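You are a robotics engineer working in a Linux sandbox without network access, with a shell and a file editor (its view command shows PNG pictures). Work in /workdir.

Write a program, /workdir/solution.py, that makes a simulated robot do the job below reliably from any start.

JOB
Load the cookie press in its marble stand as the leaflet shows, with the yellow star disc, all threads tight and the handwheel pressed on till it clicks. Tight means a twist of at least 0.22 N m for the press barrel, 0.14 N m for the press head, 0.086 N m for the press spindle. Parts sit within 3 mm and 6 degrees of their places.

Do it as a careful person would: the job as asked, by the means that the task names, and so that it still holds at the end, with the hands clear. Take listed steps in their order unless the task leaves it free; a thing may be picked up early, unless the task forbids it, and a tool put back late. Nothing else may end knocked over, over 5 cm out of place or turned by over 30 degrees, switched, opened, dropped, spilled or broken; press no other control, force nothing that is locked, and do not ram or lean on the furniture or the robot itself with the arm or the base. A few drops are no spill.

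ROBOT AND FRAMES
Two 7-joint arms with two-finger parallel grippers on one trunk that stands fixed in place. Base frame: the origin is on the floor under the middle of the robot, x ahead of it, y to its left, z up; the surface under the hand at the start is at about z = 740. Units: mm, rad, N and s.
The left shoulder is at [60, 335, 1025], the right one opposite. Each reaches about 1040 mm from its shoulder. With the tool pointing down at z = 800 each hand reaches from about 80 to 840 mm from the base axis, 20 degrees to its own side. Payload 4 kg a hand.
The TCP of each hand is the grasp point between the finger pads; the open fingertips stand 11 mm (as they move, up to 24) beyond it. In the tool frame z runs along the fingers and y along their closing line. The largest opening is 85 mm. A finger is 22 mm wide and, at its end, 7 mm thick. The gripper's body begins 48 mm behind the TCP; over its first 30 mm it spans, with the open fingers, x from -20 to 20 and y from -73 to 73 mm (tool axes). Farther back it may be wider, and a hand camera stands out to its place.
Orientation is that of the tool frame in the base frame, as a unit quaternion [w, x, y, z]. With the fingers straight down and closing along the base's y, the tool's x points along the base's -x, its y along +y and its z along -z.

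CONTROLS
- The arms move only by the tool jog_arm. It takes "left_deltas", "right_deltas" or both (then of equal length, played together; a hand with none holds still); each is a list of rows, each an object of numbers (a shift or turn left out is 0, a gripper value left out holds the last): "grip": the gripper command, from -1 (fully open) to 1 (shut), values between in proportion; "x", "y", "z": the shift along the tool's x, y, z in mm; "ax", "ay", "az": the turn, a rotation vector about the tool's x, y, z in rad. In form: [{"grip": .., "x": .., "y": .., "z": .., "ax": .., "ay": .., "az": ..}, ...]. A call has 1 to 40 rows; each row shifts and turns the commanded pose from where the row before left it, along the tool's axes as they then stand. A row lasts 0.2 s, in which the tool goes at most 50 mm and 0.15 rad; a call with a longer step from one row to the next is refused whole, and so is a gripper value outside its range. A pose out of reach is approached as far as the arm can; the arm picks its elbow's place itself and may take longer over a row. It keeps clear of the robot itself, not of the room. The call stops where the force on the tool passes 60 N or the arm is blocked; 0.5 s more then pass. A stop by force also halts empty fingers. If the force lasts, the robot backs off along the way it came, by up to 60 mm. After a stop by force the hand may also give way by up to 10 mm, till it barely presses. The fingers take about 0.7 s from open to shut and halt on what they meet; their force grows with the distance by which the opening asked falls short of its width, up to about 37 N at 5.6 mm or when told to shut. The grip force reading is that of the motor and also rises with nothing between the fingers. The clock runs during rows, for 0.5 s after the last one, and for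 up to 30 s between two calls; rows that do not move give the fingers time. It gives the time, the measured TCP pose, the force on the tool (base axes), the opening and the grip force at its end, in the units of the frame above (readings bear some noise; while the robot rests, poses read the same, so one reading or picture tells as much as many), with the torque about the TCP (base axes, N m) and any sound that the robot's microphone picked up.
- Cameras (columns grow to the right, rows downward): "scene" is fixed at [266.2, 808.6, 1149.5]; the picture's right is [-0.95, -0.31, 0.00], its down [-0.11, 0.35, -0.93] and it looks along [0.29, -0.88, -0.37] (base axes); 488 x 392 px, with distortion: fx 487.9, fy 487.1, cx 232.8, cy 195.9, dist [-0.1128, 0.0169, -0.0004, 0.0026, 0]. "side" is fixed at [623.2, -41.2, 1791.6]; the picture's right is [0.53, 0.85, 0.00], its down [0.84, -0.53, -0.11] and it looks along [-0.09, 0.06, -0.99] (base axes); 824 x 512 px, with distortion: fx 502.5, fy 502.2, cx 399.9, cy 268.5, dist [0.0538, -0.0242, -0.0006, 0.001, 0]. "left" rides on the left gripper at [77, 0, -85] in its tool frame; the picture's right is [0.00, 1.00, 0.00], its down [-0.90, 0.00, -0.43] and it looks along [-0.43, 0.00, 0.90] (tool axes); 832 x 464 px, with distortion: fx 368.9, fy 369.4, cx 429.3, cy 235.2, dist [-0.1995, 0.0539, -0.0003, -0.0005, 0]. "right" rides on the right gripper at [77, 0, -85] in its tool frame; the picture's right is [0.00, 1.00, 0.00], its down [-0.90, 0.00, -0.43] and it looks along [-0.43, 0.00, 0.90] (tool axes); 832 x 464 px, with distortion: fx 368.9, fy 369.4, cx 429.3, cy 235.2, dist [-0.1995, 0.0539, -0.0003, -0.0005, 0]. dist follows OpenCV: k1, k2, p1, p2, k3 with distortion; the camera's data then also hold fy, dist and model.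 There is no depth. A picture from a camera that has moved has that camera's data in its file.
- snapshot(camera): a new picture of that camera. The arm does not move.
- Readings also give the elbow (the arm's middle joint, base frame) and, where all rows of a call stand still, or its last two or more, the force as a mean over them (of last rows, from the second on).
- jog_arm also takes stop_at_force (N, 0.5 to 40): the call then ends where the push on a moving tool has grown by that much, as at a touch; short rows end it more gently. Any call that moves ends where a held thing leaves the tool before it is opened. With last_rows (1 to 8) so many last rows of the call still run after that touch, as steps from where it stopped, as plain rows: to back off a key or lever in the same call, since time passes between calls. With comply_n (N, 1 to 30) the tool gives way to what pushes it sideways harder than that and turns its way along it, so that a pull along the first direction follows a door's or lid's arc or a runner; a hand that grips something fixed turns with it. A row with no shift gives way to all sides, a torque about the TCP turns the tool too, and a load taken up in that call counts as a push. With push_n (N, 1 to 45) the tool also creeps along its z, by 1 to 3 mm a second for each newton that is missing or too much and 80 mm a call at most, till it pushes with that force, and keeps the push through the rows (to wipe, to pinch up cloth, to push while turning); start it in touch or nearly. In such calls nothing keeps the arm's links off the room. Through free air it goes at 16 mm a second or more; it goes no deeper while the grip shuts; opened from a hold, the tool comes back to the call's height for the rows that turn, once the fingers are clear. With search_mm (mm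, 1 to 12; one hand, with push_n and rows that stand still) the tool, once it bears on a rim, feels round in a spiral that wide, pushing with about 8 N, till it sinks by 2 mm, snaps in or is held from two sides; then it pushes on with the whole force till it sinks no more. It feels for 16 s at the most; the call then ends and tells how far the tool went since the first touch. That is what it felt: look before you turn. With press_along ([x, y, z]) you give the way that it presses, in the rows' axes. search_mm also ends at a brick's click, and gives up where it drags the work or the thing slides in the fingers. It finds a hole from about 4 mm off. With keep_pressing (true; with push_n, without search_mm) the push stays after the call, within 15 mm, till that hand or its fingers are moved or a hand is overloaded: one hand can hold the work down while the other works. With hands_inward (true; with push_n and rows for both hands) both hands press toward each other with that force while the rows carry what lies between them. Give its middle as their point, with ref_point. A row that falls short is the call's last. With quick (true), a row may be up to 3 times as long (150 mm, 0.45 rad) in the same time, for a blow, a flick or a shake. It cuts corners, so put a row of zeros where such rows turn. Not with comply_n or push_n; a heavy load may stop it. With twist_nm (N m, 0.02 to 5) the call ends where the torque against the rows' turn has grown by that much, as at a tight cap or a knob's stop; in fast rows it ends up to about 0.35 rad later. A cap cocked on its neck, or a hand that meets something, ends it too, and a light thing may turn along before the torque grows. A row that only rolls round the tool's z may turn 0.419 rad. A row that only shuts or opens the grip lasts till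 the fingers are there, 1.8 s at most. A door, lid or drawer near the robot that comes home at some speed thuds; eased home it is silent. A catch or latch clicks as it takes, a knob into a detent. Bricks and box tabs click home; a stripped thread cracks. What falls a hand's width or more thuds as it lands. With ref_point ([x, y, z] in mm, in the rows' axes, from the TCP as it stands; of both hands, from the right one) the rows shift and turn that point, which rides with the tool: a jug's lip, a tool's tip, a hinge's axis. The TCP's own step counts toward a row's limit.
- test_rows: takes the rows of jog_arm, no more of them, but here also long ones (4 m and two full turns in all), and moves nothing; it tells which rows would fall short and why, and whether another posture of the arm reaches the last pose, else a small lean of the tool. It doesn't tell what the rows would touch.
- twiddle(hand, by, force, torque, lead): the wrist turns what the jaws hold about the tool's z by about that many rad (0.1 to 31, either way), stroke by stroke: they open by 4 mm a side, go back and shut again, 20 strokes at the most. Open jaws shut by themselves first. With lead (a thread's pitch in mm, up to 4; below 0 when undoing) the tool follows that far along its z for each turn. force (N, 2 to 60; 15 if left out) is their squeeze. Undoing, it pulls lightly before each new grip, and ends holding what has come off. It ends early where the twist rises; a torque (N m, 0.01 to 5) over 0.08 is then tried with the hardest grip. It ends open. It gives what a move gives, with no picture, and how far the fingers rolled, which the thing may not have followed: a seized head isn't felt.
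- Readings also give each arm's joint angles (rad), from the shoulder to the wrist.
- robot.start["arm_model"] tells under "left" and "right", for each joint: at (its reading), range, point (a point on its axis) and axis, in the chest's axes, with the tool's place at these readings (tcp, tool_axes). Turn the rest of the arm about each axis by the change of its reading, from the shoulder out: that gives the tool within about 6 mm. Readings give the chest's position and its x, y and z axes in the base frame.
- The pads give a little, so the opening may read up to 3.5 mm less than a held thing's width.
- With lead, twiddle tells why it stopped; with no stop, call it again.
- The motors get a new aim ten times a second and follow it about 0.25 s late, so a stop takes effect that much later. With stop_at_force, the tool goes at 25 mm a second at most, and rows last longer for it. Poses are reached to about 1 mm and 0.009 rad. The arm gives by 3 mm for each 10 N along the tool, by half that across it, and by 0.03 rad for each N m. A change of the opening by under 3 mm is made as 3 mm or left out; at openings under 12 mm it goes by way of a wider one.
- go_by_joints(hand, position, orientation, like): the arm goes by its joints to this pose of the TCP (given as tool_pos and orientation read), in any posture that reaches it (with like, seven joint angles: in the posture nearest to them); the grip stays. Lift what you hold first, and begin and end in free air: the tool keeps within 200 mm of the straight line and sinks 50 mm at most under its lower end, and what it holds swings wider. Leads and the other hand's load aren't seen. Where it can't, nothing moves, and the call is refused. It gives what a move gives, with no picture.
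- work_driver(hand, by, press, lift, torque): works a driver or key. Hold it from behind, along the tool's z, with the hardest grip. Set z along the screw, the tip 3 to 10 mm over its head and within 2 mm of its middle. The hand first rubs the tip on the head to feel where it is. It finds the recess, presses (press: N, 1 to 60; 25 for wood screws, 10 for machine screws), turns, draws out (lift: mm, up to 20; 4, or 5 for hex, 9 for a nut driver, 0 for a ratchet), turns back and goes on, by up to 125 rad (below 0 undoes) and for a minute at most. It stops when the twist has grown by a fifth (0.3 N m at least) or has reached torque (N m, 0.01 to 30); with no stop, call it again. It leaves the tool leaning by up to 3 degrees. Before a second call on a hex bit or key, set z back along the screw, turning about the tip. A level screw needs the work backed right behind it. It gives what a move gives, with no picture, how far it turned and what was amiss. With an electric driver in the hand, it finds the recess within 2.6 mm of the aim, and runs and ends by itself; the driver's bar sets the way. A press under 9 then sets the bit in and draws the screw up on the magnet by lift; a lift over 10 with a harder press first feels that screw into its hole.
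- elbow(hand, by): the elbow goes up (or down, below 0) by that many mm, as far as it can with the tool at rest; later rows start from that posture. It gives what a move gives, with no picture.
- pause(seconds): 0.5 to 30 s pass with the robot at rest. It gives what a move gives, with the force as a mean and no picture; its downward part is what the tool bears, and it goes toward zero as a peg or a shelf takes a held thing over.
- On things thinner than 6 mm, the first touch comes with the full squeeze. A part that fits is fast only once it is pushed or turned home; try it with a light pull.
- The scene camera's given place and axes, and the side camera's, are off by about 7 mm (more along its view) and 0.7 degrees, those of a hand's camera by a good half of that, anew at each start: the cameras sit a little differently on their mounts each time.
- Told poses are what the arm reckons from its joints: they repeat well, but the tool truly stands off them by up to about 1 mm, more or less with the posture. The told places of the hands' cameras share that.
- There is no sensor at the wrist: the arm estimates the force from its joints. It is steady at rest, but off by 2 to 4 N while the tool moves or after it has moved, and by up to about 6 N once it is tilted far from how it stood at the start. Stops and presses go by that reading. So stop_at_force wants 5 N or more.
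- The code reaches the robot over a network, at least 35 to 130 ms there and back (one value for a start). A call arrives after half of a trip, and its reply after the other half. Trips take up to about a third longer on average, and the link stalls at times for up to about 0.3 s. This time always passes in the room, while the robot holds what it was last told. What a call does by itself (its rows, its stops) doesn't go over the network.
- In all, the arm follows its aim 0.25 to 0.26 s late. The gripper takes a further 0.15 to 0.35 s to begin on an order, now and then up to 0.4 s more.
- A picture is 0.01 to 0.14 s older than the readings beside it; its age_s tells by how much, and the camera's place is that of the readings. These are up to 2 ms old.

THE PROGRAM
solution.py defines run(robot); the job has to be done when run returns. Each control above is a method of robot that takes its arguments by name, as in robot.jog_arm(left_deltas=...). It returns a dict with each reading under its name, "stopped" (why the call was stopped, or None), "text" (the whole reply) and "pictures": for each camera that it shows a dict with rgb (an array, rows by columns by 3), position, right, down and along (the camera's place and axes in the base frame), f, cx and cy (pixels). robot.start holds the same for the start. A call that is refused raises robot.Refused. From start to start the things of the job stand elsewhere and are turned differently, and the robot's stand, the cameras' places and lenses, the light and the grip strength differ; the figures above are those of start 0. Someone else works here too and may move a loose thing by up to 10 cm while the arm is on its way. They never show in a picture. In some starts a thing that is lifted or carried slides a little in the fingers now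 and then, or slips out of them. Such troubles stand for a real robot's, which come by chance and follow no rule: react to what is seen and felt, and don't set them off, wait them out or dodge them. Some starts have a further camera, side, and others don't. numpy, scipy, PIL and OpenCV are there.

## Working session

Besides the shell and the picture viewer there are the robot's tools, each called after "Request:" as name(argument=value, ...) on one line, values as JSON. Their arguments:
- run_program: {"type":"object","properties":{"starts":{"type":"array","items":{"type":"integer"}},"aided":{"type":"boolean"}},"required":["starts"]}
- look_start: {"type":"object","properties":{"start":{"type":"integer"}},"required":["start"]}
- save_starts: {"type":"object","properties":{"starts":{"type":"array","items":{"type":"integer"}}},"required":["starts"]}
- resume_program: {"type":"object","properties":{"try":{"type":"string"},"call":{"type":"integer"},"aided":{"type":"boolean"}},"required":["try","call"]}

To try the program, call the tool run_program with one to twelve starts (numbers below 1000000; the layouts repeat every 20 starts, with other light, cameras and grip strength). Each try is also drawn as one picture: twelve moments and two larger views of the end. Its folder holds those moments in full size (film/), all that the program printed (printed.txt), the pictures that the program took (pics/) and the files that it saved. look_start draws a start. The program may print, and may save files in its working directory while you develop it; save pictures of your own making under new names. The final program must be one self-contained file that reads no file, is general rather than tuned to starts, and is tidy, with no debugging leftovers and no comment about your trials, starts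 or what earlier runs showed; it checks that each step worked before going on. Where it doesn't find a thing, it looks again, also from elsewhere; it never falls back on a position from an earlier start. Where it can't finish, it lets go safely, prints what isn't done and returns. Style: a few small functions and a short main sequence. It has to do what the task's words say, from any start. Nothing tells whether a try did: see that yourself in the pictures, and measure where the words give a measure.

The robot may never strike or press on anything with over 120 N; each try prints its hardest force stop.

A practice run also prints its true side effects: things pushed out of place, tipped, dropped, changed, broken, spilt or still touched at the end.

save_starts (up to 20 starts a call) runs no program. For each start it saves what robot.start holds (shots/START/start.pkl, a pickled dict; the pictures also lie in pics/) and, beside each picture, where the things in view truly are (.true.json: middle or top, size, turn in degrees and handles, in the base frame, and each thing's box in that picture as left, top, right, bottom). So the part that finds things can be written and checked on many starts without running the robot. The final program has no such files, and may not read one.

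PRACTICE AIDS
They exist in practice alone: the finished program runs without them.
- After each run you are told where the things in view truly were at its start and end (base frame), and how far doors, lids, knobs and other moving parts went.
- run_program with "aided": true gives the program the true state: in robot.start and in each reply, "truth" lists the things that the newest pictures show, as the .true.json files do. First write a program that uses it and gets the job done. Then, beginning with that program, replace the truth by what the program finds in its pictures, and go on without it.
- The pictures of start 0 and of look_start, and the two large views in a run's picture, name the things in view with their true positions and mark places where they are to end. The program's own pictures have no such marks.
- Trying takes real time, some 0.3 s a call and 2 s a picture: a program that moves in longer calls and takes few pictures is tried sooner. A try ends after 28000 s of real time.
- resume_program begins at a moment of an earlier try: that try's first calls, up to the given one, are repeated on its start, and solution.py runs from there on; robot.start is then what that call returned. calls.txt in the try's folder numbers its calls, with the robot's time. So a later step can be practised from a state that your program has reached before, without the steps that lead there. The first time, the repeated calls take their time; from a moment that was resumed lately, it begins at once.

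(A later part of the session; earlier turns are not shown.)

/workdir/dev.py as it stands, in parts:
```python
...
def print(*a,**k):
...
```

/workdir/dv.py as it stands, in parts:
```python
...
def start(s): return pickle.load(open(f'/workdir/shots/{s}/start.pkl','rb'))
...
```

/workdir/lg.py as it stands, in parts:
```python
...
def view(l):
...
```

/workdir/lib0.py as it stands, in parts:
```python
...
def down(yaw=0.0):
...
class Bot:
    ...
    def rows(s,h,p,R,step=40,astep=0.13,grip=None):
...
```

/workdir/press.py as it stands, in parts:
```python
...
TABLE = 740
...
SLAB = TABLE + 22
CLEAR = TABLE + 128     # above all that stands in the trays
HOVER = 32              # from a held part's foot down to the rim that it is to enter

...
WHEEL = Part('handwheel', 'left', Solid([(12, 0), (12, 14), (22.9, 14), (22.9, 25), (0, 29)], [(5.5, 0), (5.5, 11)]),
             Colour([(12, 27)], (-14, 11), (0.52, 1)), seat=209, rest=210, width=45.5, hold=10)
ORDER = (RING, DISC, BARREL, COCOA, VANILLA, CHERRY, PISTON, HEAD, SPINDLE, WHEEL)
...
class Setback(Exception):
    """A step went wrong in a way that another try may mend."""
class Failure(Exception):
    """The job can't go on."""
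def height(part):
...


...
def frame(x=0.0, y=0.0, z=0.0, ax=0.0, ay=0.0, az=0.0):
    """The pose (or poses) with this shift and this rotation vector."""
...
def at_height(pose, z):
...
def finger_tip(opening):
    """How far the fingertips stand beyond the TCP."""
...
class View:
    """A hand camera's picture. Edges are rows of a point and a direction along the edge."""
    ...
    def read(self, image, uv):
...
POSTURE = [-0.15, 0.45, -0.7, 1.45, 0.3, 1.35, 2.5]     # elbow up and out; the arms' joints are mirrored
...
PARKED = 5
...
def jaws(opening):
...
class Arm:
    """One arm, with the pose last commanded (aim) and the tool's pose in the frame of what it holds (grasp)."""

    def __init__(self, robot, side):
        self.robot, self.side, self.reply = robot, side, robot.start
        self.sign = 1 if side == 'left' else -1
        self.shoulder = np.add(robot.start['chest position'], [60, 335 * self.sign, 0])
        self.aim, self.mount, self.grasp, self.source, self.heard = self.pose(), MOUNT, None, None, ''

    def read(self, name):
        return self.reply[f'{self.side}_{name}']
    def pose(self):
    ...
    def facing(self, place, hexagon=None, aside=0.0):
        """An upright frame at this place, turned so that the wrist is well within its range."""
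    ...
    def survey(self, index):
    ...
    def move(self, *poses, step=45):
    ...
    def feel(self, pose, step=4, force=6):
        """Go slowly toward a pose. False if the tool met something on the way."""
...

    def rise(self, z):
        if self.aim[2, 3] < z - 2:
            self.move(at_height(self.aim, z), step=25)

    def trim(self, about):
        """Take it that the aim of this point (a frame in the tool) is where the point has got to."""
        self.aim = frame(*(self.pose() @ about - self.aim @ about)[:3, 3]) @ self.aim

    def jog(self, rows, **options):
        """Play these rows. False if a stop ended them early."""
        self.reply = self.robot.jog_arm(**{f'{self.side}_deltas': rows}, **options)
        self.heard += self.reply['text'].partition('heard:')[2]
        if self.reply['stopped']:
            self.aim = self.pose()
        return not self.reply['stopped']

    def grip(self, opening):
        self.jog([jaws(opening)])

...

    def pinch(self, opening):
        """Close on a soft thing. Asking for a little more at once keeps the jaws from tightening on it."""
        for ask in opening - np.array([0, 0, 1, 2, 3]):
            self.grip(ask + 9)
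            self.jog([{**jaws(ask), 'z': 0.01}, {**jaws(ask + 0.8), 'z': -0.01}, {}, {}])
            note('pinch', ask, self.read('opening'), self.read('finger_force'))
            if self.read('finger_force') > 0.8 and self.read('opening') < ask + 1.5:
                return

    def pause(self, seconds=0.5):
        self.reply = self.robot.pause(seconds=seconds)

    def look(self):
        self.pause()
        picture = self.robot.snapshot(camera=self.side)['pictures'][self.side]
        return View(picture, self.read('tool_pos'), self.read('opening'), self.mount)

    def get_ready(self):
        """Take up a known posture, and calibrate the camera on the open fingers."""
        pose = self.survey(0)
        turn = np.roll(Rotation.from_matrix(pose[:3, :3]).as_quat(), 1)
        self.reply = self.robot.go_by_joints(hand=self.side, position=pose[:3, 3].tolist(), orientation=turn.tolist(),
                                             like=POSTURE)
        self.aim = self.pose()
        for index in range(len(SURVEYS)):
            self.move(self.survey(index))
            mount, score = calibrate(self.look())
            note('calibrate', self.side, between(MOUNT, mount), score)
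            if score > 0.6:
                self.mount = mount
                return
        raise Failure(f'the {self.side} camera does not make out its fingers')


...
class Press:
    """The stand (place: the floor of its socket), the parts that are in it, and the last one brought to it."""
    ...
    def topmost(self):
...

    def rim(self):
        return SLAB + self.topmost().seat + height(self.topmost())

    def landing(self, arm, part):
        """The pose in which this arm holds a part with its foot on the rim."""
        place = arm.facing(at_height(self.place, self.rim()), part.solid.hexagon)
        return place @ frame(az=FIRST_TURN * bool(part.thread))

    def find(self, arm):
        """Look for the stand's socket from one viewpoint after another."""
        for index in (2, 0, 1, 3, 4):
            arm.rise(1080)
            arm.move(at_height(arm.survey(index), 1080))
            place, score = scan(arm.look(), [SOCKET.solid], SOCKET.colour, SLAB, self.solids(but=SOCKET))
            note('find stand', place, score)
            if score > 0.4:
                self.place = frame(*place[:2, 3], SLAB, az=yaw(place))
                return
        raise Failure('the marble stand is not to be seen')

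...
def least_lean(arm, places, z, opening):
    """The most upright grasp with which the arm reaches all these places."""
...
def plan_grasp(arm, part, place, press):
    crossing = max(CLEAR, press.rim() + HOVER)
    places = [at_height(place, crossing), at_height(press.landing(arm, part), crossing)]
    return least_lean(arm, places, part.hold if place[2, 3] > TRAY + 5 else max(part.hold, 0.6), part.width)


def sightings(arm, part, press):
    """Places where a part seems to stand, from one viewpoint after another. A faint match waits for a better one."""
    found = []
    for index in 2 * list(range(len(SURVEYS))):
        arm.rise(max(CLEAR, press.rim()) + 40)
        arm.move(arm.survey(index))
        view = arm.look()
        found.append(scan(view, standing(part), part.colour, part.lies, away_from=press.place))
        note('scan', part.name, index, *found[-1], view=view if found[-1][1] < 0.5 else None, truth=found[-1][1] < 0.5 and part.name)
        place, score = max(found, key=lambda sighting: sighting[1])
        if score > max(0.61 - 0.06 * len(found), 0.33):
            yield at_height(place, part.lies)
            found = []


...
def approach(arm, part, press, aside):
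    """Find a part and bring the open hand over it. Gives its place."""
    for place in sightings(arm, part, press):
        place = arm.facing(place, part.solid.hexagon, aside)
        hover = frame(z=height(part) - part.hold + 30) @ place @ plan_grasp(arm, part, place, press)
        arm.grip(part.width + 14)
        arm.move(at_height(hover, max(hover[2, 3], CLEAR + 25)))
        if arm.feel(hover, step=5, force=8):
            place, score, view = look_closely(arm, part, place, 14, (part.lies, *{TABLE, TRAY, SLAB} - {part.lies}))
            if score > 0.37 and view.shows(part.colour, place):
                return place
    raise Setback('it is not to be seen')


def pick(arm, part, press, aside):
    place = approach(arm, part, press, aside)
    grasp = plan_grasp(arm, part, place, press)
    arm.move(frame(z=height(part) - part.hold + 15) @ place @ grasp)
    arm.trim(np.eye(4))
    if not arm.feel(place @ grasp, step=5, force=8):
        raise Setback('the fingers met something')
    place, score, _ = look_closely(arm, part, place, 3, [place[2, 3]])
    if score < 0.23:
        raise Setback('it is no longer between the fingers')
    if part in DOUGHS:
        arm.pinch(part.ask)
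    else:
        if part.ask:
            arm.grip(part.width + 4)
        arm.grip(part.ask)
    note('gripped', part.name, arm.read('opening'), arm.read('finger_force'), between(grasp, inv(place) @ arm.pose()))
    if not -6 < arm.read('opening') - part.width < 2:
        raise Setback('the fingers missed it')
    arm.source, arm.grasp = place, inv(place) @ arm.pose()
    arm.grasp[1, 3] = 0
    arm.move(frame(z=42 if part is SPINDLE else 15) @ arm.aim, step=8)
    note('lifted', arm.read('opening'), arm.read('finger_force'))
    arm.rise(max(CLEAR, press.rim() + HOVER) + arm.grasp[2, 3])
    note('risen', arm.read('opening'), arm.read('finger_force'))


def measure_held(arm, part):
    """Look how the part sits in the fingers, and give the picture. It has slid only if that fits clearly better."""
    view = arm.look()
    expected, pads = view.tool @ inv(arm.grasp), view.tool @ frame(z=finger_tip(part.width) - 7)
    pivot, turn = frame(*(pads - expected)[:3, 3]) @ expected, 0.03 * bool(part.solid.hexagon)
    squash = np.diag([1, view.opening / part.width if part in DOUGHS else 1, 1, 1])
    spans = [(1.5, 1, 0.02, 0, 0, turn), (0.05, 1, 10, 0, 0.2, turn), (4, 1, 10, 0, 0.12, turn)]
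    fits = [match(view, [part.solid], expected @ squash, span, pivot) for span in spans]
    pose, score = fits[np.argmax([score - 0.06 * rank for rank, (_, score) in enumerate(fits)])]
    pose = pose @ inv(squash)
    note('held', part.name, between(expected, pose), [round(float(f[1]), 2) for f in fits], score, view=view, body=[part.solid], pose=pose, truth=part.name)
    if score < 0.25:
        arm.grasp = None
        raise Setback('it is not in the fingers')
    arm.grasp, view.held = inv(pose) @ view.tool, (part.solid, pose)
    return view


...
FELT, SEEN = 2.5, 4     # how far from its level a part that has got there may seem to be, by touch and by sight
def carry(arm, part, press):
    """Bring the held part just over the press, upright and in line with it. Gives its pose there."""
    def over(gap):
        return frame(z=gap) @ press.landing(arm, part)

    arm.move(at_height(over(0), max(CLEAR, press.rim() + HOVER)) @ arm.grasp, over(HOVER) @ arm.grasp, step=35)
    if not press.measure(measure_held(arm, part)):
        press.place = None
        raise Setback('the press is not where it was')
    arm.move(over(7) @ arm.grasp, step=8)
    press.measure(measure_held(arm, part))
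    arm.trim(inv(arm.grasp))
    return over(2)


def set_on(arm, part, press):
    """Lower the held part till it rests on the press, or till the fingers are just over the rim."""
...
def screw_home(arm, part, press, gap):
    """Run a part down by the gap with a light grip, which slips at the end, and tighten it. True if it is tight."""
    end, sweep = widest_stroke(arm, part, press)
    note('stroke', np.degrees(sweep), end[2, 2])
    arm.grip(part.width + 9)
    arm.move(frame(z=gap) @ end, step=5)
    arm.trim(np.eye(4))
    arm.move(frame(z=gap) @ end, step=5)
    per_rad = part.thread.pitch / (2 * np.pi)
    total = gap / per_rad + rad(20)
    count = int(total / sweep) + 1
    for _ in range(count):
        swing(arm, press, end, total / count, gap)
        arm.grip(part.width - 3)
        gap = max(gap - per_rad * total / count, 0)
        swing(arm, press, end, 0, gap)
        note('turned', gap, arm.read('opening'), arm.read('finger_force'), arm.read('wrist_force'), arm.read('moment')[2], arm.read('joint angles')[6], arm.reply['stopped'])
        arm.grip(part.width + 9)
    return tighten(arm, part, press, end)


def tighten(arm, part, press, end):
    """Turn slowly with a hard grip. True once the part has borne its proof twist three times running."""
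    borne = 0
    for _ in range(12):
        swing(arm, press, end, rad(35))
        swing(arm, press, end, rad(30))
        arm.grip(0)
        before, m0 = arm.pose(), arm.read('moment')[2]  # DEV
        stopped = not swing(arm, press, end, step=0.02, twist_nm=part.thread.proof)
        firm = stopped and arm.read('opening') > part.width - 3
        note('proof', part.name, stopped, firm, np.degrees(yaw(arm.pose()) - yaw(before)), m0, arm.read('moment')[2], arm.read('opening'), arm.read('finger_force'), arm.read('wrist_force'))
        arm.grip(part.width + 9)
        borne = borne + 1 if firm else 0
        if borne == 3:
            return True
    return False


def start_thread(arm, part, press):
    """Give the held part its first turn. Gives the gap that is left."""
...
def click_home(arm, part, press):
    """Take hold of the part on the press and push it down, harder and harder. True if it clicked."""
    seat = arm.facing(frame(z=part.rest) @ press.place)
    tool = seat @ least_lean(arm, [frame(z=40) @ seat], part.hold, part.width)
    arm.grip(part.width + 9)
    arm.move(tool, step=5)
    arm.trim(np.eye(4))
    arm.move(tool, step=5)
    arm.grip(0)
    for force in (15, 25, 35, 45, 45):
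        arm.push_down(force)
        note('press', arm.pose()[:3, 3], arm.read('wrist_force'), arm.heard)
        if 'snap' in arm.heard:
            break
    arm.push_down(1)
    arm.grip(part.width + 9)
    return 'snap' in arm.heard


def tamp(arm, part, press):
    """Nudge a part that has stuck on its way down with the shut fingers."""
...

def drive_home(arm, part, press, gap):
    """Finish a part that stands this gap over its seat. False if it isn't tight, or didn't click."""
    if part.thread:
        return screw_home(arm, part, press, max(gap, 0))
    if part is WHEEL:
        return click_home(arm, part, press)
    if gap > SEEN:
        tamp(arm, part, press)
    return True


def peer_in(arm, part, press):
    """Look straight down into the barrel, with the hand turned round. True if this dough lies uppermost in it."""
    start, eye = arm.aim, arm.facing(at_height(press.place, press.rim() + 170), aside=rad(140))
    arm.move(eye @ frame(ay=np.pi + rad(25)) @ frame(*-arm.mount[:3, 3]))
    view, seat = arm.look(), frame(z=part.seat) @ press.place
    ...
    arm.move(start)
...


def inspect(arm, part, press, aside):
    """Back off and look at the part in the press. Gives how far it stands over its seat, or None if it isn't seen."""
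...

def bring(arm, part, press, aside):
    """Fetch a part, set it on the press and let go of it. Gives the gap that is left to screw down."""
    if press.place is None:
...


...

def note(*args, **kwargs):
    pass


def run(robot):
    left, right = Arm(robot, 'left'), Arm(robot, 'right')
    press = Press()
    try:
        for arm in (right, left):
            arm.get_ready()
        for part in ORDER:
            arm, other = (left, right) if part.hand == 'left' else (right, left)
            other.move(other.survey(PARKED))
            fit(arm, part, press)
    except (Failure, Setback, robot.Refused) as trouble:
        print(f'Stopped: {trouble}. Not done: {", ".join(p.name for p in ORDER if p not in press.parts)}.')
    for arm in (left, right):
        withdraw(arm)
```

```bash
cd /workdir; ls runs | sed 's/_.*//' | uniq -c | tr '\n' ' '; for d in runs/01[0-6]_*; do echo "== $d"; head -c 1300 $d/printed.txt; done 2>/dev/null | cut -c1-200 | head -120
```

```text
      1 002       1 003       1 004       1 005       1 006       1 007       1 008       1 009       1 010       2 011       1 012       1 013       2 014       3 015       2 016       1 017       4 018       1 019       1 020       6 021      12 022       6 023       4 024       8 025      12 026       2 027 == runs/010_start7
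   3.2 [4] calibrate left [-4.47 1.98 5.40 | -0.06 -0.78 0.04] 0.87
   7.1 [8] calibrate right [-3.83 -1.49 1.47 | -0.52 0.39 -0.15] 0.92
  10.0 [11] find stand (743.4 -2.9 759.8 yaw -17.2) 0.79
  14.6 [15] scan nose ring 0 (584.8 212.6 742.6 yaw -6.6) 0.80
  24.0 [20] hover nose ring [-0.34 -0.54 -0.50 | 0.00 0.00 0.17] 0.73
  29.6 [23] gripped nose ring 52.60 [0.32 -0.77 -0.56 | 0.21 0.25 0.00]
  36.9 [29] held nose ring [-0.69 -0.82 -0.22 | -0.03 -0.01 0.05] 0.76
  36.9 [29] measure press marble stand [-0.89 -0.16 -0.42 | 0.00 -0.05 0.43] 0.76
  39.6 [32] held nose ring [-0.20 0.00 0.11 | 0.00 0.20 0.02] 0.74
  39.6 [32] landing [0.42 -0.43 -0.54 | -0.12 0.29 -0.06]
      [34] jog_arm: stopped in row 12 (left hand): the force on the tool changed by as much as was asked; the commanded pose now lies on the row's line, as far along as the tool got
  44.0 [34] set on nose ring [-0.63 -0.05 0.00 | -0.18 0.13 -0.05] [-0.8, -1.5, 1.5] stopped in row 12 (left hand): the force on the tool changed by as much as was asked; the commanded pose now lies o
  48.4 [39] inspect nose ring [-0.52 0.10 -0.15 | 0.09 0.09 -0.21] 0.73
         TRUE [742.0, -2.0] [762.0, 786.0] yaw -107.0 tilt 0 stand ([742.0, -2.0], -167.0)
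  53.5 [43] scan star disc 0 (== runs/011_start4
   4.7 [4] calibrate right [1.76 3.75 1.08 | -0.30 -0.03 0.63] 0.92
   7.5 [7] find stand (507.5 -9.2 760.8 yaw 13.1) 0.84
  10.6 [10] scan cocoa dough 0 (642.1 -283.0 743.9 yaw -0.0) 0.75
  18.9 [15] hover cocoa dough [-0.52 -0.30 0.16 | -0.00 -0.00 -0.00] 0.74
  22.8 [19] around cocoa dough [0.03 -0.03 0.00 | 0.00 0.00 -0.00] 0.75
cocoa dough pre (40.4, 0.1) ask 34 (34.4, 0.7) 34.4 0.7
cocoa dough pre (40.4, 0.0) ask 33 (32.4, 8.6) 33.6 1.0
cocoa dough pre (40.4, 0.0) ask 32 (32.4, 2.0) 32.4 2.1
  35.2 [30] closed cocoa dough [0.85 1.05 0.00 | 0.00 -0.00 -0.00] 0.55
  38.4 [33] lifted cocoa dough [3.12 0.29 -3.30 | 0.00 -0.00 0.00] 0.61 32.40
         TRUE [642.0, -283.0] [804.0, 830.0] yaw -81.0 tilt 0 stand ([507.0, -9.0], 103.0)
  45.6 [39] scan vanilla dough 0 (655.9 -361.9 742.8 yaw 0.0) 0.70
  53.4 [44] hover vanilla dough [-0.37 0.04 0.22 | 0.00 -0.00 -0.00] 0.75
  57.2 [48] around vanilla dough [-0.16 -0.09 0.01 | 0.00 -0.00 -0.00] 0.74
      [50] jog_arm: stopped in row 1 (right hand): the held thing left the tool; the commanded pose is now the measured one
vanilla dough pre (40.4, 0.1) ask 34 (34.4, 0.4) 34.4 0.1
vanilla dough pre (40.0, 0.1) ask 33 (34.0, 1.1) 33.6 1.1
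vanilla dough pre (40.8, 0.0) ask 32 (32.8, 2.6) 32.8 2.3
      [59] jog_arm: stopped in row 1 (rig== runs/011_start7
   3.5 [4] calibrate right [-3.84 -1.48 1.47 | -0.52 0.39 -0.15] 0.92
   6.5 [7] find stand (743.5 -2.5 760.6 yaw -16.7) 0.81
  10.2 [10] scan cocoa dough 0 (694.9 -282.3 742.9 yaw 0.0) 0.79
  18.6 [15] hover cocoa dough [-1.03 0.07 0.33 | -0.00 0.00 -0.00] 0.76
  22.6 [19] around cocoa dough [0.39 -0.09 0.01 | 0.00 0.00 -0.00] 0.73
cocoa dough pre (40.6, 0.0) ask 34 (34.3, 0.7) 34.3 0.2
cocoa dough pre (40.6, 0.1) ask 33 (31.6, 3.9) 31.6 2.7
cocoa dough pre (40.6, 0.0) ask 32 (26.9, 24.0) 32.0 0.0
  35.6 [30] closed cocoa dough [1.05 0.85 -0.00 | -0.00 0.00 0.00] 0.48
      [31] jog_arm: stopped in row 1 (right hand): the held thing left the tool; the commanded pose is now the measured one
Traceback (most recent call last):
  File "/workdir/dev.py", line 30, in run
    try: (main or press.run)(P)
         ~~~~~~~~~~~~~~~~~~~^^^
  File "solution.py", line 14, in main
    arm.move(P.frame(z=60)@low,step=10)
    ~~~~~~~~^^^^^^^^^^^^^^^^^^^^^^^^^^^
  File "/workdir/press.py", line 383, in move
    raise Setback(self.reply['stopped'])
press.Setback: stopped in row 1 (right hand): the held thing left the tool; the commanded pose is now the measured one
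== runs/012_start7
   3.6 [4] calibrate right [-3.85 -1.45 1.47 | -0.50 0.40 -0.15] 0.93
   6.5 [7] find stand (743.0 -2.5 760.4 yaw -16.7) 0.81
dict_keys(['stopped', 'text', 'every row is in reach', 'pictures'])
air 1.2:32.4/0.1 2.3:32.4/0.1 3.5:32.4/0.0
air 1.2:32.4/0.0 2.3:32.4/0.1 3.5:32.4/0.1
air 1.1:32.4/0.0 2.3:32.4/0.2 3.5:32.4/0.0
air 1.2:32.4/0.0 2.4:32.4/0.1 3.5:32.4/0.0
air 1.2:32.4/0.1 2.4:32.4/0.1 3.5:32.4/0.0
air 1.2:32.4/0.2 2.4:32.4/0.0 3.5:32.4/0.0
air 1.2:32.4/0.0 2.3:32.4/0.0 3.5:32.4/0.1
air 1.2:32.4/0.1 2.3:32.4/0.1 3.5:32.4/0.1
air 1.2:32.4/0.0 2.3:32.4/0.1 3.5:32.4/0.0
air 1.1:32.4/0.1 2.3:32.4/0.0 3.5:32.4/0.1
air 1.2:32.4/0.0 2.4:32.4/0.1 3.5:32.4/0.0
air 1.2:32.4/0.0 2.4:32.4/0.1 3.5:32.4/0.1
  66.4 [10] scan cocoa dough 0 (694.9 -282.2 742.8 yaw 0.0) 0.81
  74.8 [15] hover cocoa dough [-0.79 -0.05 0.30 | 0.00 -0.00 -0.00] 0.74
cocoa dough 15.5:41.3/0.1 | 1.1:30.8/5.4 2.3:30.8/4.1 3.5:30.8/4.0
cocoa dough 1.1:41.7/0.0 | 1.2:30.0/7.9 2.4:30.0/5.4 3.5:30.0/5.2
cocoa dough 1.2:41.7/0.1 | 1.2:32.0/1.4 2.4:32.4/2.1 3.5:32.4/2.4
cocoa dough 1.2:42.1/0.1 | 1.2:32.4/1.4 2.4:32.4/1.4 3.5:32.4/1.3
cocoa dough 1.0:41.3/0.1 | 1.2:30.8/4.2 2.3:30.8/4.2 3.5:30.8/3.8
cocoa dough 1.2:41.7/0.1 | 1.2:30.8/4.7 2.3:30.8/3.8 3.5:30.8/3.2
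cocoa dough 1.2:41.7/0.1 | 1.2:32.0/1.8 2.4:32.0/2.3 3.== runs/013_start7
   3.5 [4] calibrate right [-3.84 -1.48 1.47 | -0.52 0.39 -0.15] 0.92
   6.5 [7] find stand (743.5 -2.6 760.6 yaw -16.6) 0.81
air 9.1:41.3/0.0 1.1:32.4/0.0 | 1.2:41.3/0.0 1.2:32.4/0.1 | 1.2:41.3/0.1 1.2:32.4/0.0 | 1.1:41.3/0.0 1.2:32.4/0.0 | 1.2:41.3/0.1 1.2:32.4/0.1 | 1.2:41.3/0.0 1.2:32.4/0.0
air 1.1:41.3/0.0 1.2:32.4/0.0 | 1.2:41.3/0.1 1.2:32.4/0.1 | 1.2:41.3/0.0 1.1:32.4/0.1 | 1.2:41.3/0.0 1.2:32.4/0.1 | 1.2:41.3/0.0 1.2:32.4/0.1 | 1.1:41.3/0.0 1.2:32.4/0.1
air 1.2:41.3/0.0 1.2:32.4/0.0 | 1.2:41.3/0.1 1.1:32.4/0.1 | 1.2:41.3/0.1 1.2:32.4/0.0 | 1.0:41.3/0.0 1.0:32.4/0.0 | 1.2:41.3/0.1 1.1:32.4/0.0 | 1.2:41.3/0.0 1.2:32.4/0.0
air 1.2:41.3/0.1 1.2:32.4/0.0 | 1.1:41.3/0.1 1.2:32.4/0.0 | 1.2:41.3/0.0 1.2:32.4/0.0 | 1.2:41.3/0.1 1.2:32.4/0.0 | 1.1:41.3/0.1 1.2:32.4/0.0 | 1.2:41.3/0.1 1.2:32.4/0.1
air 1.2:41.3/0.1 0.9:32.4/0.0 | 1.2:41.3/0.1 1.2:32.4/0.1 | 1.2:41.3/0.0 1.2:32.4/0.1 | 1.0:41.3/0.0 1.1:32.4/0.0 | 1.2:41.3/0.0 1.2:32.4/0.0 | 1.0:41.3/0.2 1.2:32.4/0.0
air 1.1:41.3/0.1 1.2:32.4/0.1 | 1.0:41.3/0.1 1.2:32.4/0.0 | 1.2:41.3/0.0 1.2:32.4/0.1 | 1.1:41.3/0.0 1.2:32.4/0.0 | 1.2:41.3/0.1 1.2:32.4/0.1 | 0.9:41.3/0.0 1.2:32.4/0.1
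air 1.2:41.3/0.1 1.2:32.4/0.1 | 1.2:41.3/0.1 1.1:32.4/0.0 | 1.2:41.3/0.0 1.2:32.4/0.1 | 1.2:41.3/0.1 1.2:32.4/0.1 | 1.2:41.3/0.0 1.1:32.4/0.1 | 1.4:41.3/0== runs/014_start3
   3.5 [4] calibrate right [-1.16 -1.46 -1.26 | -0.05 0.06 -0.09] 0.87
   6.4 [7] find stand (598.0 42.9 760.7 yaw -12.1) 0.78
air step 35.5 8.3:45.1/0.0 1.1:36.3/0.0 0.8:36.3/0.0 1.0:36.3/0.2
air step 35 1.2:45.1/0.0 1.1:36.3/0.0 0.8:36.3/0.0 1.0:36.3/0.0
air step 34.5 1.2:45.1/0.0 1.1:36.3/0.1 0.8:36.3/0.1 1.0:36.3/0.1
air step 34 1.2:45.1/0.0 1.2:36.3/0.1 1.2:33.3/0.0 1.1:33.3/0.0
air step 33.5 1.3:45.1/0.0 1.2:36.3/0.1 1.2:33.3/0.1 1.1:33.3/0.1
air two 33.5 1.1:41.1/0.1 1.8:33.3/0.1 1.0:33.3/0.1 1.2:41.1/0.1 1.1:33.3/0.1 0.8:33.3/0.1
air two 34 1.1:41.1/0.1 1.5:33.3/0.1 1.1:33.3/0.1 1.1:41.1/0.0 1.2:33.3/0.0 0.7:33.3/0.1
air two 34.4 1.2:41.1/0.0 1.7:33.3/0.1 1.1:33.3/0.0 1.1:41.1/0.1 1.0:33.3/0.1 0.7:33.3/0.0
air two 34.8 1.0:41.1/0.0 1.7:33.3/0.0 1.1:33.3/0.0 1.1:41.1/0.0 1.2:33.3/0.1 0.7:33.3/0.1
air two 35.5 1.2:41.1/0.1 2.2:36.3/0.0 1.1:36.3/0.0 1.1:41.1/0.1 1.0:33.3/0.0 1.2:36.3/0.0
  66.6 [10] scan cocoa dough 0 (577.2 -238.7 744.0 yaw -0.0) 0.69
  74.5 [15] hover cocoa dough [-0.19 -0.28 0.03 | -0.00 -0.00 -0.00] 0.62
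cocoa dough 14.3:41.1/0.1 1.8:33.7/1.1 | 1.1:41.4/0.0 1.6:33.7/0.9 | 1.1:40.7/0.0 1.8:33.3/1.8 | 1.1:41.1/0.0 1.8:33.7/1.3
cocoa dough 1.1:41.1/0.0 2.0:35.1/0.1 | 0.9:41.1/0.0 1.7:33.7/1.2 | 1.0:41.1/0.2 1.9:34.8/0.0 | 1.0:40.7/0.1 1.8:33.3/1.0
cocoa dou== runs/014_start7
   3.5 [4] calibrate right [-3.84 -1.48 1.47 | -0.52 0.39 -0.15] 0.92
   6.5 [7] find stand (743.5 -2.6 760.6 yaw -16.6) 0.81
air step 35.5 8.6:45.2/0.0 1.2:36.3/0.0 0.8:36.3/0.0 1.0:36.3/0.1
air step 35 1.2:45.2/0.1 1.2:36.3/0.0 0.8:36.3/0.0 1.1:36.3/0.0
air step 34.5 1.2:45.2/0.1 1.1:36.3/0.1 0.8:36.3/0.0 1.1:36.3/0.0
air step 34 1.2:45.2/0.0 1.2:36.3/0.0 1.2:33.1/0.1 1.1:33.1/0.1
air step 33.5 1.2:45.2/0.0 1.2:36.3/0.1 1.3:33.1/0.0 1.0:33.1/0.1
air two 33.5 1.2:41.3/0.0 1.8:33.1/0.1 1.1:33.1/0.0 1.2:41.3/0.1 1.1:33.1/0.0 0.8:33.1/0.0
air two 34 1.0:41.3/0.1 1.8:33.1/0.1 1.1:33.1/0.1 1.2:41.3/0.0 1.1:33.1/0.0 0.8:33.1/0.0
air two 34.4 1.2:41.3/0.1 1.8:33.1/0.0 1.0:33.1/0.0 1.2:41.3/0.0 1.2:33.1/0.1 0.8:33.1/0.0
air two 34.8 1.0:41.3/0.1 1.7:33.1/0.0 1.1:33.1/0.0 1.0:41.3/0.0 1.2:33.1/0.1 0.8:33.1/0.0
air two 35.5 1.2:41.3/0.1 2.2:36.3/0.0 1.1:36.3/0.1 1.2:41.3/0.1 1.2:33.1/0.1 1.2:36.3/0.0
  69.3 [10] scan cocoa dough 0 (695.1 -282.4 742.7 yaw 0.0) 0.80
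  78.4 [15] hover cocoa dough [-1.34 0.18 0.21 | 0.00 0.00 -0.00] 0.75
```

```bash
cd /workdir; cp press.py press_v6.py; python3 - <<'E'
s=open('press.py').read()
def rep(a,b):
    global s
    assert s.count(a)==1,(a,s.count(a))
    s=s.replace(a,b)
def cut(a,b,new):
    global s
    i=s.index(a); j=s.index(b,i)
    s=s[:i]+new+s[j:]

# ---- arm
rep('''    """One arm, with the pose last commanded (aim) and the tool's pose in the frame of what it holds (grasp)."""
''','''    """One arm. aim: the pose last commanded; grasp: the tool's pose in the frame of what it holds, or None;
    source: where that came from; heard: the sounds since it was brought to the press."""
''')
cut('    def jog(self','    def grip(self','''    def take(self, reply):
        self.reply = reply
        self.heard += reply['text'].partition('heard:')[2]

    def jog(self, rows, **options):
        """Play these rows. False if a stop ended them early."""
        self.take(self.robot.jog_arm(**{f'{self.side}_deltas': rows}, **options))
        stop = self.reply['stopped']
        if stop:
            self.aim = self.pose()
            if self.grasp is not None and 'left the tool' in stop:
                self.grasp = None
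                raise Setback('it slipped out of the fingers')
        return not stop

''')
cut('    def pinch(self','    def get_ready','''    def pinch(self, opening):
        """Close on a soft thing. Asking for a little more at once keeps the jaws from tightening on it."""
        for ask in opening - np.array([0, 0, 0, 0.5, 1, 2, 3]):
            self.grip(ask + 9)
            self.jog([{**jaws(ask), 'z': 0.01}, {**jaws(ask + 0.8), 'z': -0.01}, {}, {}])
            note('pinch', ask, self.read('opening'), self.read('finger_force'))
            if self.read('finger_force') > 1.35 and self.read('opening') < ask + 1.5:
                return

    def put_back(self):
        """Set what the hand holds down where it came from."""
        tool, self.grasp = self.source @ self.grasp, None
        self.feel(at_height(self.aim, HIGH), force=15)
        self.feel(at_height(tool, HIGH), force=15)
        self.feel(frame(z=25) @ tool, force=12)
        self.feel(tool, step=2)
        self.grip(self.read('opening') + 12)

    def park(self):
        self.rise(self.survey(PARKED)[2, 3])
        self.move(self.survey(PARKED))

    def look(self):
        self.take(self.robot.pause(seconds=0.5))
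        picture = self.robot.snapshot(camera=self.side)['pictures'][self.side]
        return View(picture, self.read('tool_pos'), self.read('opening'), self.mount)

''')
rep('''        self.reply = self.robot.go_by_joints(hand=self.side, position=pose[:3, 3].tolist(), orientation=turn.tolist(),
                                             like=POSTURE)
''','''        self.take(self.robot.go_by_joints(hand=self.side, position=pose[:3, 3].tolist(), orientation=turn.tolist(),
                                          like=POSTURE))
''')
rep('''HOVER = 32 ''','''HIGH = TABLE + 340      # for the TCP, so that what it holds passes over the press
HOVER = 32 ''')
rep('''            arm.rise(1080)
            arm.move(at_height(arm.survey(index), 1080))
''','''            arm.rise(HIGH)
            arm.move(at_height(arm.survey(index), HIGH))
''')
rep('''    def landing(self, arm, part):''','''    def crossing(self):
        """The height at which a part's foot passes over the trays and the press."""
        return max(CLEAR, self.rim() + HOVER)

    def landing(self, arm, part):''')
rep('''    crossing = max(CLEAR, press.rim() + HOVER)
    places = [at_height(place, crossing), at_height(press.landing(arm, part), crossing)]
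''','''    """The grasp on a part with which the arm can lift it and bring it over the press."""
    places = [at_height(spot, press.crossing()) for spot in (place, press.landing(arm, part))]
''')
rep("        arm.rise(max(CLEAR, press.rim()) + 40)\n","        arm.rise(press.crossing() + 30)\n")
rep("arm.move(at_height(hover, max(hover[2, 3], CLEAR + 25)))","arm.move(at_height(hover, max(hover[2, 3], press.crossing() + 25)))")
rep('''def pick(arm, part, press, aside):
''','''def pick(arm, part, press, aside):
    """Take hold of a part, with the hand turned aside by this angle, and lift it off its place."""
''')
rep('''    arm.rise(max(CLEAR, press.rim() + HOVER) + arm.grasp[2, 3])
    note('risen', arm.read('opening'), arm.read('finger_force'))
''','')
rep('''    if score < 0.25:
        arm.grasp = None
        raise Setback('it is not in the fingers')
''','''    if score < 0.25 and view.opening > part.ask + 1.5:
        arm.put_back()
        raise Setback('it sat askew in the fingers')
    if score < 0.25:
        arm.grasp = None
        raise Setback('it is not in the fingers')
''')
rep('''    arm.move(at_height(over(0), max(CLEAR, press.rim() + HOVER)) @ arm.grasp, over(HOVER) @ arm.grasp, step=35)
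''','''    arm.rise(press.crossing() + arm.grasp[2, 3])
    note('risen', arm.read('opening'), arm.read('finger_force'))
    arm.move(at_height(over(0), press.crossing()) @ arm.grasp, over(HOVER) @ arm.grasp, step=35)
''')
# ---- driving
rep('''    """Run a part down by the gap with a light grip, which slips at the end, and tighten it. True if it is tight."""''',
    '''    """Run a part down by the gap with a light grip, which slips at the end, and tighten it."""''')
rep("    return tighten(arm, part, press, end)","    tighten(arm, part, press, end)")
rep('''    """Turn slowly with a hard grip. True once the part has borne its proof twist three times running."""''',
    '''    """Turn slowly with a hard grip till the part has borne its proof twist three times running."""''')
rep('''        if borne == 3:
            return True
    return False
''','''        if borne == 3:
            return
    raise Setback('it does not come tight')
''')
rep('''push it down, harder and harder. True if it clicked."""''','''push it down, harder and harder, till it clicks."""''')
rep('''    return 'snap' in arm.heard
''','''    if 'snap' not in arm.heard:
        raise Setback('it did not click')
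''')
cut('def drive_home','def peer_in','''def drive_home(arm, part, press, gap):
    """Finish a part that stands this gap over its seat."""
    if part.thread:
        screw_home(arm, part, press, max(gap, 0))
    elif part is WHEEL:
        click_home(arm, part, press)
    elif gap > SEEN:
        tamp(arm, part, press)


# ------------------------------------------------------------------ checking

''')
cut('def bring(','def note(','''# ------------------------------------------------------------------ the job

def bring(arm, part, press, aside):
    """Fetch a part, set it on the press and let go of it. Gives the gap that is left to screw down."""
    if press.place is None:
        press.find(arm)
    if arm.grasp is None:
        pick(arm, part, press, aside)
    arm.heard, press.offered = '', part
    set_on(arm, part, press)
    arm.grasp = None
    gap = start_thread(arm, part, press) if part.thread else 0.0
    arm.grip(part.width + 9)
    return gap


def recover(arm, part, press, aside):
    """Get clear after a setback. Gives the gap of the part if it has got into the press all the same."""
    if arm.grasp is not None:
        arm.feel(frame(z=20) @ arm.aim, force=15)
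        return None
    arm.grip(part.width + 14)
    arm.feel(at_height(arm.aim, max(arm.aim[2, 3], press.crossing() + 25)), force=15)
    return inspect(arm, part, press, aside) if press.place is not None and press.offered is part else None


def fit(arm, part, press):
    """Get one part home. After a setback, see how things stand and go on from there, with the hand turned aside."""
    for attempt, aside in enumerate(rad([0, 15, 45, 90, 0, 15, 45, 90])):
        try:
            gap = recover(arm, part, press, aside) if attempt else None
            if gap is None:
                gap = bring(arm, part, press, aside)
            drive_home(arm, part, press, gap)
            gap = inspect(arm, part, press, aside)
            if gap is None or gap > SEEN:
                raise Setback('it does not show on its seat')
            press.parts.append(part)
            return
        except Setback as setback:
            print(f'{part.name}: {setback}')
    raise Failure(f'the {part.name} could not be fitted')


def withdraw(arm):
    """Let go safely, and take the hand clear."""
    if arm.grasp is not None:
        arm.put_back()
    arm.grip(arm.read('opening') + 9)
    if arm.feel(at_height(arm.aim, HIGH), force=15):
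        arm.feel(arm.survey(PARKED), force=15)


''')
s=s[:s.index('def run(robot):')]+'''def run(robot):
    left, right, press = Arm(robot, 'left'), Arm(robot, 'right'), Press()
    try:
        right.get_ready()
        left.get_ready()
        for part in ORDER:
            arm, other = (left, right) if part.hand == 'left' else (right, left)
            other.park()
            fit(arm, part, press)
    except (Failure, Setback, robot.Refused) as trouble:
        print(f'Stopped: {trouble}. Not done: {", ".join(p.name for p in ORDER if p not in press.parts)}.')
    withdraw(left)
    withdraw(right)
'''
open('press.py','w').write(s)
E
python3 -c "import press"; grep -n "pause" press.py; sed -n '/^def peer_in/,/^# ---.*the job/p' press.py | grep -v "note("
```

```text
463:        self.take(self.robot.pause(seconds=0.5))
def peer_in(arm, part, press):
    """Look straight down into the barrel, with the hand turned round. True if this dough lies uppermost in it."""
    start, eye = arm.aim, arm.facing(at_height(press.place, press.rim() + 170), aside=rad(140))
    arm.move(eye @ frame(ay=np.pi + rad(25)) @ frame(*-arm.mount[:3, 3]))
    view, seat = arm.look(), frame(z=part.seat) @ press.place
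    arm.move(start)
    return view.shows(part.glow, seat)


def inspect(arm, part, press, aside):
    """Back off and look at the part in the press. Gives how far it stands over its seat, or None if it isn't seen."""
    top = max(press.rim(), SLAB + part.seat + height(part))
    over = arm.facing(at_height(press.place, top), aside=aside / 2)
    arm.move(frame(z=max(top + 12 - (arm.aim @ frame(z=finger_tip(part.width)))[2, 3], 0)) @ arm.aim, step=10)
    arm.move(over @ least_lean(arm, [over], 40, part.width))
    view, seat = arm.look(), frame(z=part.seat) @ press.place
    if part is DISC:
        return 0.0 if view.shows(part.colour, seat, 0.3) else None
    if part in DOUGHS:
        stuck = at_height(seat, top - 11)
        if view.shows(part.colour, stuck, 1):
            return (stuck - seat)[2, 3]
        return 0.0 if peer_in(arm, part, press) else None
    middle, span = frame(z=6) @ seat, (2.5, 2.5, 10, 0.02, 0.02, 0.06 * bool(part.solid.hexagon))
    screens = [raised(solid, SLAB - middle[2, 3]) for solid in press.solids()]
    pose, score = match(view, [part.solid], middle, span, frame(z=height(part)) @ middle, screens)
    return (pose - seat)[2, 3] if score > (0.26 if part in (HEAD, SPINDLE, WHEEL) else 0.5) else None


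# ------------------------------------------------------------------ the job
```

```bash
cd /workdir; cat runs/02[67]_*/notes.txt | grep -E "^ +\[[0-9]+\]" | sed -E 's/^ +\[[0-9]+\] //; s/[0-9]+/N/g' | cut -c1-135 | sort | uniq -c | sort -rn | head -20; grep -E "^ +\[[0-9]+\]" runs/027_start127/notes.txt | grep -v -E "force on the tool|twist|torque" | head
```

```text
    126 jog_arm: stopped in row N (left hand): the torque grew by the amount asked; the commanded pose is now the measured one
     69 jog_arm: stopped in row N (left hand): the force on the tool changed by as much as was asked; the commanded pose now lies on the row's 
     16 jog_arm: heard: thud
     14 jog_arm: heard: snap
      1 jog_arm: stopped in row N (right hand): the force on the tool changed by as much as was asked; the commanded pose now lies on the row's
      1 jog_arm: stopped in row N (left hand): the held thing left the tool; the commanded pose is now the measured one
      [229] jog_arm: heard: thud
      [298] jog_arm: heard: thud
      [697] jog_arm: heard: snap
```

```bash
cd /workdir; grep -B2 -A3 "right hand): the force" runs/02[2467]_*/notes.txt | cut -c6-190; python3 - <<'E'
s=open('/workdir/press.py').read()
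def rep(a,b):
    global s
    assert s.count(a)==1,(a,s.count(a))
    s=s.replace(a,b)
rep('''    def park(self):
        self.rise(self.survey(PARKED)[2, 3])
        self.move(self.survey(PARKED))

''','')
rep('''    def trim(self, about):''','''    def cross(self, pose, z):
        """Go to a pose without passing under this height on the way."""
        self.rise(z)
        self.move(at_height(pose, max(pose[2, 3], z)))

    def trim(self, about):''')
rep('''            arm.rise(HIGH)
            arm.move(at_height(arm.survey(index), HIGH))
''','''            arm.cross(arm.survey(index), HIGH)
''')
rep('''        arm.rise(press.crossing() + 30)
        arm.move(arm.survey(index))
''','''        arm.cross(arm.survey(index), press.crossing() + 25)
''')
rep("arm.move(at_height(hover, max(hover[2, 3], press.crossing() + 25)))","arm.cross(hover, press.crossing() + 25)")
rep("            other.park()\n","            other.cross(other.survey(PARKED), press.crossing() + 25)\n")
rep('''    return inspect(arm, part, press, aside) if press.place is not None and press.offered is part else None
''','''    if press.place is None or press.offered is not part:
        return None
    arm.cross(viewpoint(arm, part, press, aside), press.crossing() + 25)
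    return inspect(arm, part, press, aside)
''')
rep('''def inspect(arm, part, press, aside):
    """Back off and look at the part in the press. Gives how far it stands over its seat, or None if it isn't seen."""
    top = max(press.rim(), SLAB + part.seat + height(part))
    over = arm.facing(at_height(press.place, top), aside=aside / 2)
    arm.move(frame(z=max(top + 12 - (arm.aim @ frame(z=finger_tip(part.width)))[2, 3], 0)) @ arm.aim, step=10)
    arm.move(over @ least_lean(arm, [over], 40, part.width))
    view, seat''','''def inspect(arm, part, press, aside):
    """Back off and look at the part in the press. Gives how far it stands over its seat, or None if it isn't seen."""
    arm.rise(press.rim(part) + 12 + finger_tip(part.width), step=10)
    arm.move(viewpoint(arm, part, press, aside))
    view, seat''')
rep('''def peer_in(arm''','''def viewpoint(arm, part, press, aside):
    over = arm.facing(at_height(press.place, press.rim(part)), aside=aside / 2)
    return over @ least_lean(arm, [over], 40, part.width)


def peer_in(arm''')
rep("stuck = at_height(seat, top - 11)","stuck = at_height(seat, press.rim() - 11)")
rep('''    def rim(self):
        return SLAB + self.topmost().seat + height(self.topmost())
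''','''    def rim(self, *more):
        """The height of its top, as it is or with more parts in it."""
        return SLAB + max(part.seat + height(part) for part in (*self.parts, *more))
''')
rep('''    def rise(self, z):
        if self.aim[2, 3] < z - 2:
            self.move(at_height(self.aim, z), step=25)
''','''    def rise(self, z, step=25):
        if self.aim[2, 3] < z - 2:
            self.move(at_height(self.aim, z), step=step)
''')
rep('''        """Go to a pose without passing under this height on the way."""''','''        """Go to a pose, or to over it, staying above this height."""''')
open('/workdir/press.py','w').write(s)
E
cat > exp.py <<'E'
"""Experiment: forced doubts about the grasp, a false alarm at inspection, and a stop while holding."""
import numpy as np, press as P
def main(robot):
    match0, inspect0, carry0, done, cur = P.match, P.inspect, P.carry, set(), [None]
    def carry(arm, part, press):
        if part in (P.RING, P.DISC, P.BARREL, P.PISTON, P.SPINDLE) and part.name not in done:
            done.add(part.name); P.match = lambda *a, **k: (match0(*a, **k)[0], 0.1)
        try: pose = carry0(arm, part, press)
        finally: P.match = match0
        if part is P.WHEEL and STOP: raise P.Failure('experiment')
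        return pose
    def inspect(arm, part, press, aside):
        g = inspect0(arm, part, press, aside)
        if g is not None and part in (P.RING, P.COCOA, P.HEAD, P.WHEEL) and 'i'+part.name not in done:
            done.add('i'+part.name); return None
        return g
    STOP = robot.start['left_tool_pos'][0] == 486.7 or abs(robot.start['left_tool_pos'][0]-486.7) < 3
    P.carry, P.inspect = carry, inspect
    P.run(robot)
E
```

```text
027_start127/notes.txt-!!!  106.8 [85] star disc: not home yet
027_start127/notes.txt-!!!   lies ([742.0, -2.0, 772.0], 'tilt', 0)
027_start127/notes.txt:      [90] jog_arm: stopped in row 15 (right hand): the force on the tool changed by as much as was asked; the commanded pose now lies on the row's li
027_start127/notes.txt- 120.1 [96] inspect star disc True 0
027_start127/notes.txt-         TRUE [742.0, -2.0] [770.0, 774.0] yaw -60.0 tilt 0 stand ([742.0, -2.0], -167.0) est None
027_start127/notes.txt- 126.4 [100] scan barrel 0 (598.8 276.0 743.9 yaw 0.0) 0.47
```

Request:
run_program(starts=[140,141], aided=true)

```text
start 140: the program ran to its end; ended at 1266 s after 714 calls; force stops 0; side effects: none; picture: runs/028_start140/film.png
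truly, at the start (base frame, mm): marble stand middle [572.0, -15.0, 756.0], turned 98.0 degrees; nose ring middle [522.0, 188.0, 756.0], turned -77.0 degrees; star disc middle [508.0, -283.0, 758.0], turned -81.0 degrees; cocoa dough middle [632.0, -264.0, 757.0], turned -81.0 degrees; vanilla dough middle [644.0, -343.0, 757.0], turned -81.0 degrees; cherry dough middle [619.0, -185.0, 757.0], turned -81.0 degrees; press piston middle [595.0, 205.0, 762.0], turned -77.0 degrees; press barrel middle [668.0, 222.0, 801.0], turned -77.0 degrees; press head middle [558.0, 274.0, 757.0], turned -77.0 degrees; press spindle middle [637.0, 354.0, 791.0], turned -77.0 degrees; press handwheel middle [484.0, 328.0, 758.0], turned -77.0 degrees; flower disc middle [496.0, -204.0, 758.0], turned -81.0 degrees; diamond disc middle [521.0, -362.0, 758.0], turned -81.0 degrees; dough tray middle [582.0, -271.0, 748.0], turned -81.0 degrees; press tray middle [579.0, 274.0, 762.0], turned -77.0 degrees; leaflet middle [861.0, -129.0, 873.0], turned -90.0 degrees
truly, at the end (base frame, mm): marble stand middle [572.0, -15.0, 756.0], turned 98.0 degrees; nose ring middle [572.0, -15.0, 774.0], turned -83.0 degrees; star disc middle [573.0, -15.0, 772.0], turned -41.0 degrees; cocoa dough middle [573.0, -16.0, 787.0], turned -75.0 degrees; vanilla dough middle [572.0, -16.0, 813.0], turned -53.0 degrees; cherry dough middle [572.0, -14.0, 839.0], turned -52.0 degrees; press piston middle [572.0, -14.0, 870.0], turned -114.0 degrees; press barrel middle [572.0, -15.0, 831.0], turned -103.0 degrees; press head middle [572.0, -15.0, 892.0], turned -84.0 degrees; press spindle middle [572.0, -15.0, 935.0], turned -129.0 degrees; press handwheel middle [572.0, -15.0, 986.0], turned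 -107.0 degrees; diamond disc middle [521.0, -362.0, 758.0], turned -81.0 degrees; press tray middle [579.0, 274.0, 762.0], turned -77.0 degrees; dough tray middle [582.0, -271.0, 748.0], turned -81.0 degrees; flower disc middle [496.0, -204.0, 758.0], turned -81.0 degrees
  84.4 [42] nose ring: it sat askew in the fingers ([521.0, 186.0, 756.0], 'tilt', 0)
 137.3 [81] nose ring: it does not show on its seat ([572.0, -14.0, 774.0], 'tilt', 0)
 226.3 [122] star disc: it sat askew in the fingers ([509.0, -284.0, 758.0], 'tilt', 0)
 344.4 [189] barrel: it sat askew in the fingers ([666.0, 221.0, 801.0], 'tilt', 0)
 519.9 [297] cocoa dough: it does not show on its seat ([572.0, -15.0, 787.0], 'tilt', 0)
 714.5 [413] piston: it sat askew in the fingers ([596.0, 206.0, 762.0], 'tilt', 0)
 886.7 [511] head: it does not show on its seat ([572.0, -15.0, 892.0], 'tilt', 0)
1006.5 [576] spindle: it sat askew in the fingers ([636.0, 354.0, 791.0], 'tilt', 0)
1211.8 [689] handwheel: it does not show on its seat ([572.0, -15.0, 986.0], 'tilt', 0)

start 141: the program ran to its end; ended at 1412 s after 885 calls; force stops 0; side effects: none; picture: runs/028_start141/film.png
truly, at the start (base frame, mm): marble stand middle [714.0, -53.0, 756.0], turned -78.0 degrees; nose ring middle [626.0, 122.0, 756.0], turned -84.0 degrees; star disc middle [569.0, -313.0, 758.0], turned -88.0 degrees; cocoa dough middle [694.0, -309.0, 757.0], turned -88.0 degrees; vanilla dough middle [696.0, -389.0, 757.0], turned -88.0 degrees; cherry dough middle [691.0, -229.0, 757.0], turned -88.0 degrees; press piston middle [701.0, 129.0, 762.0], turned -84.0 degrees; press barrel middle [775.0, 137.0, 801.0], turned -84.0 degrees; press head middle [674.0, 202.0, 757.0], turned -84.0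 degrees; press spindle middle [762.0, 271.0, 791.0], turned -84.0 degrees; press handwheel middle [607.0, 266.0, 758.0], turned -84.0 degrees; flower disc middle [566.0, -233.0, 758.0], turned -88.0 degrees; diamond disc middle [571.0, -393.0, 758.0], turned -88.0 degrees; dough tray middle [644.0, -310.0, 748.0], turned -88.0 degrees; press tray middle [694.0, 199.0, 762.0], turned -84.0 degrees
truly, at the end (base frame, mm): marble stand middle [714.0, -53.0, 756.0], turned -78.0 degrees; nose ring middle [714.0, -54.0, 774.0], turned -79.0 degrees; star disc middle [712.0, -54.0, 772.0], turned -48.0 degrees; cocoa dough middle [714.0, -53.0, 787.0], turned -68.0 degrees; vanilla dough middle [713.0, -53.0, 813.0], turned -69.0 degrees; cherry dough middle [714.0, -55.0, 839.0], turned -71.0 degrees; press piston middle [714.0, -54.0, 870.0], turned -111.0 degrees; press barrel middle [714.0, -54.0, 831.0], turned -101.0 degrees; press head middle [714.0, -54.0, 892.0], turned -83.0 degrees; press spindle middle [714.0, -54.0, 935.0], turned -130.0 degrees; press handwheel middle [714.0, -54.0, 986.0], turned -108.0 degrees; diamond disc middle [571.0, -393.0, 758.0], turned -88.0 degrees; flower disc middle [566.0, -233.0, 758.0], turned -88.0 degrees; dough tray middle [644.0, -310.0, 748.0], turned -88.0 degrees; press tray middle [693.0, 197.0, 762.0], turned -85.0 degrees
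  78.6 [42] nose ring: it sat askew in the fingers ([625.0, 122.0, 756.0], 'tilt', 0)
 132.2 [80] nose ring: it does not show on its seat ([714.0, -54.0, 774.0], 'tilt', 0)
 215.8 [121] star disc: it sat askew in the fingers ([568.0, -312.0, 758.0], 'tilt', 0)
 328.9 [191] barrel: it sat askew in the fingers ([775.0, 136.0, 801.0], 'tilt', 0)
 544.6 [337] cocoa dough: it does not show on its seat ([714.0, -53.0, 787.0], 'tilt', 0)
 736.7 [456] piston: it sat askew in the fingers ([702.0, 130.0, 762.0], 'tilt', 0)
 953.8 [603] head: it does not show on its seat ([714.0, -53.0, 892.0], 'tilt', 0)
1068.3 [668] spindle: it sat askew in the fingers ([761.0, 268.0, 791.0], 'tilt', 0)
1352.9 [859] handwheel: it does not show on its seat ([714.0, -54.0, 986.0], 'tilt', 0)
```

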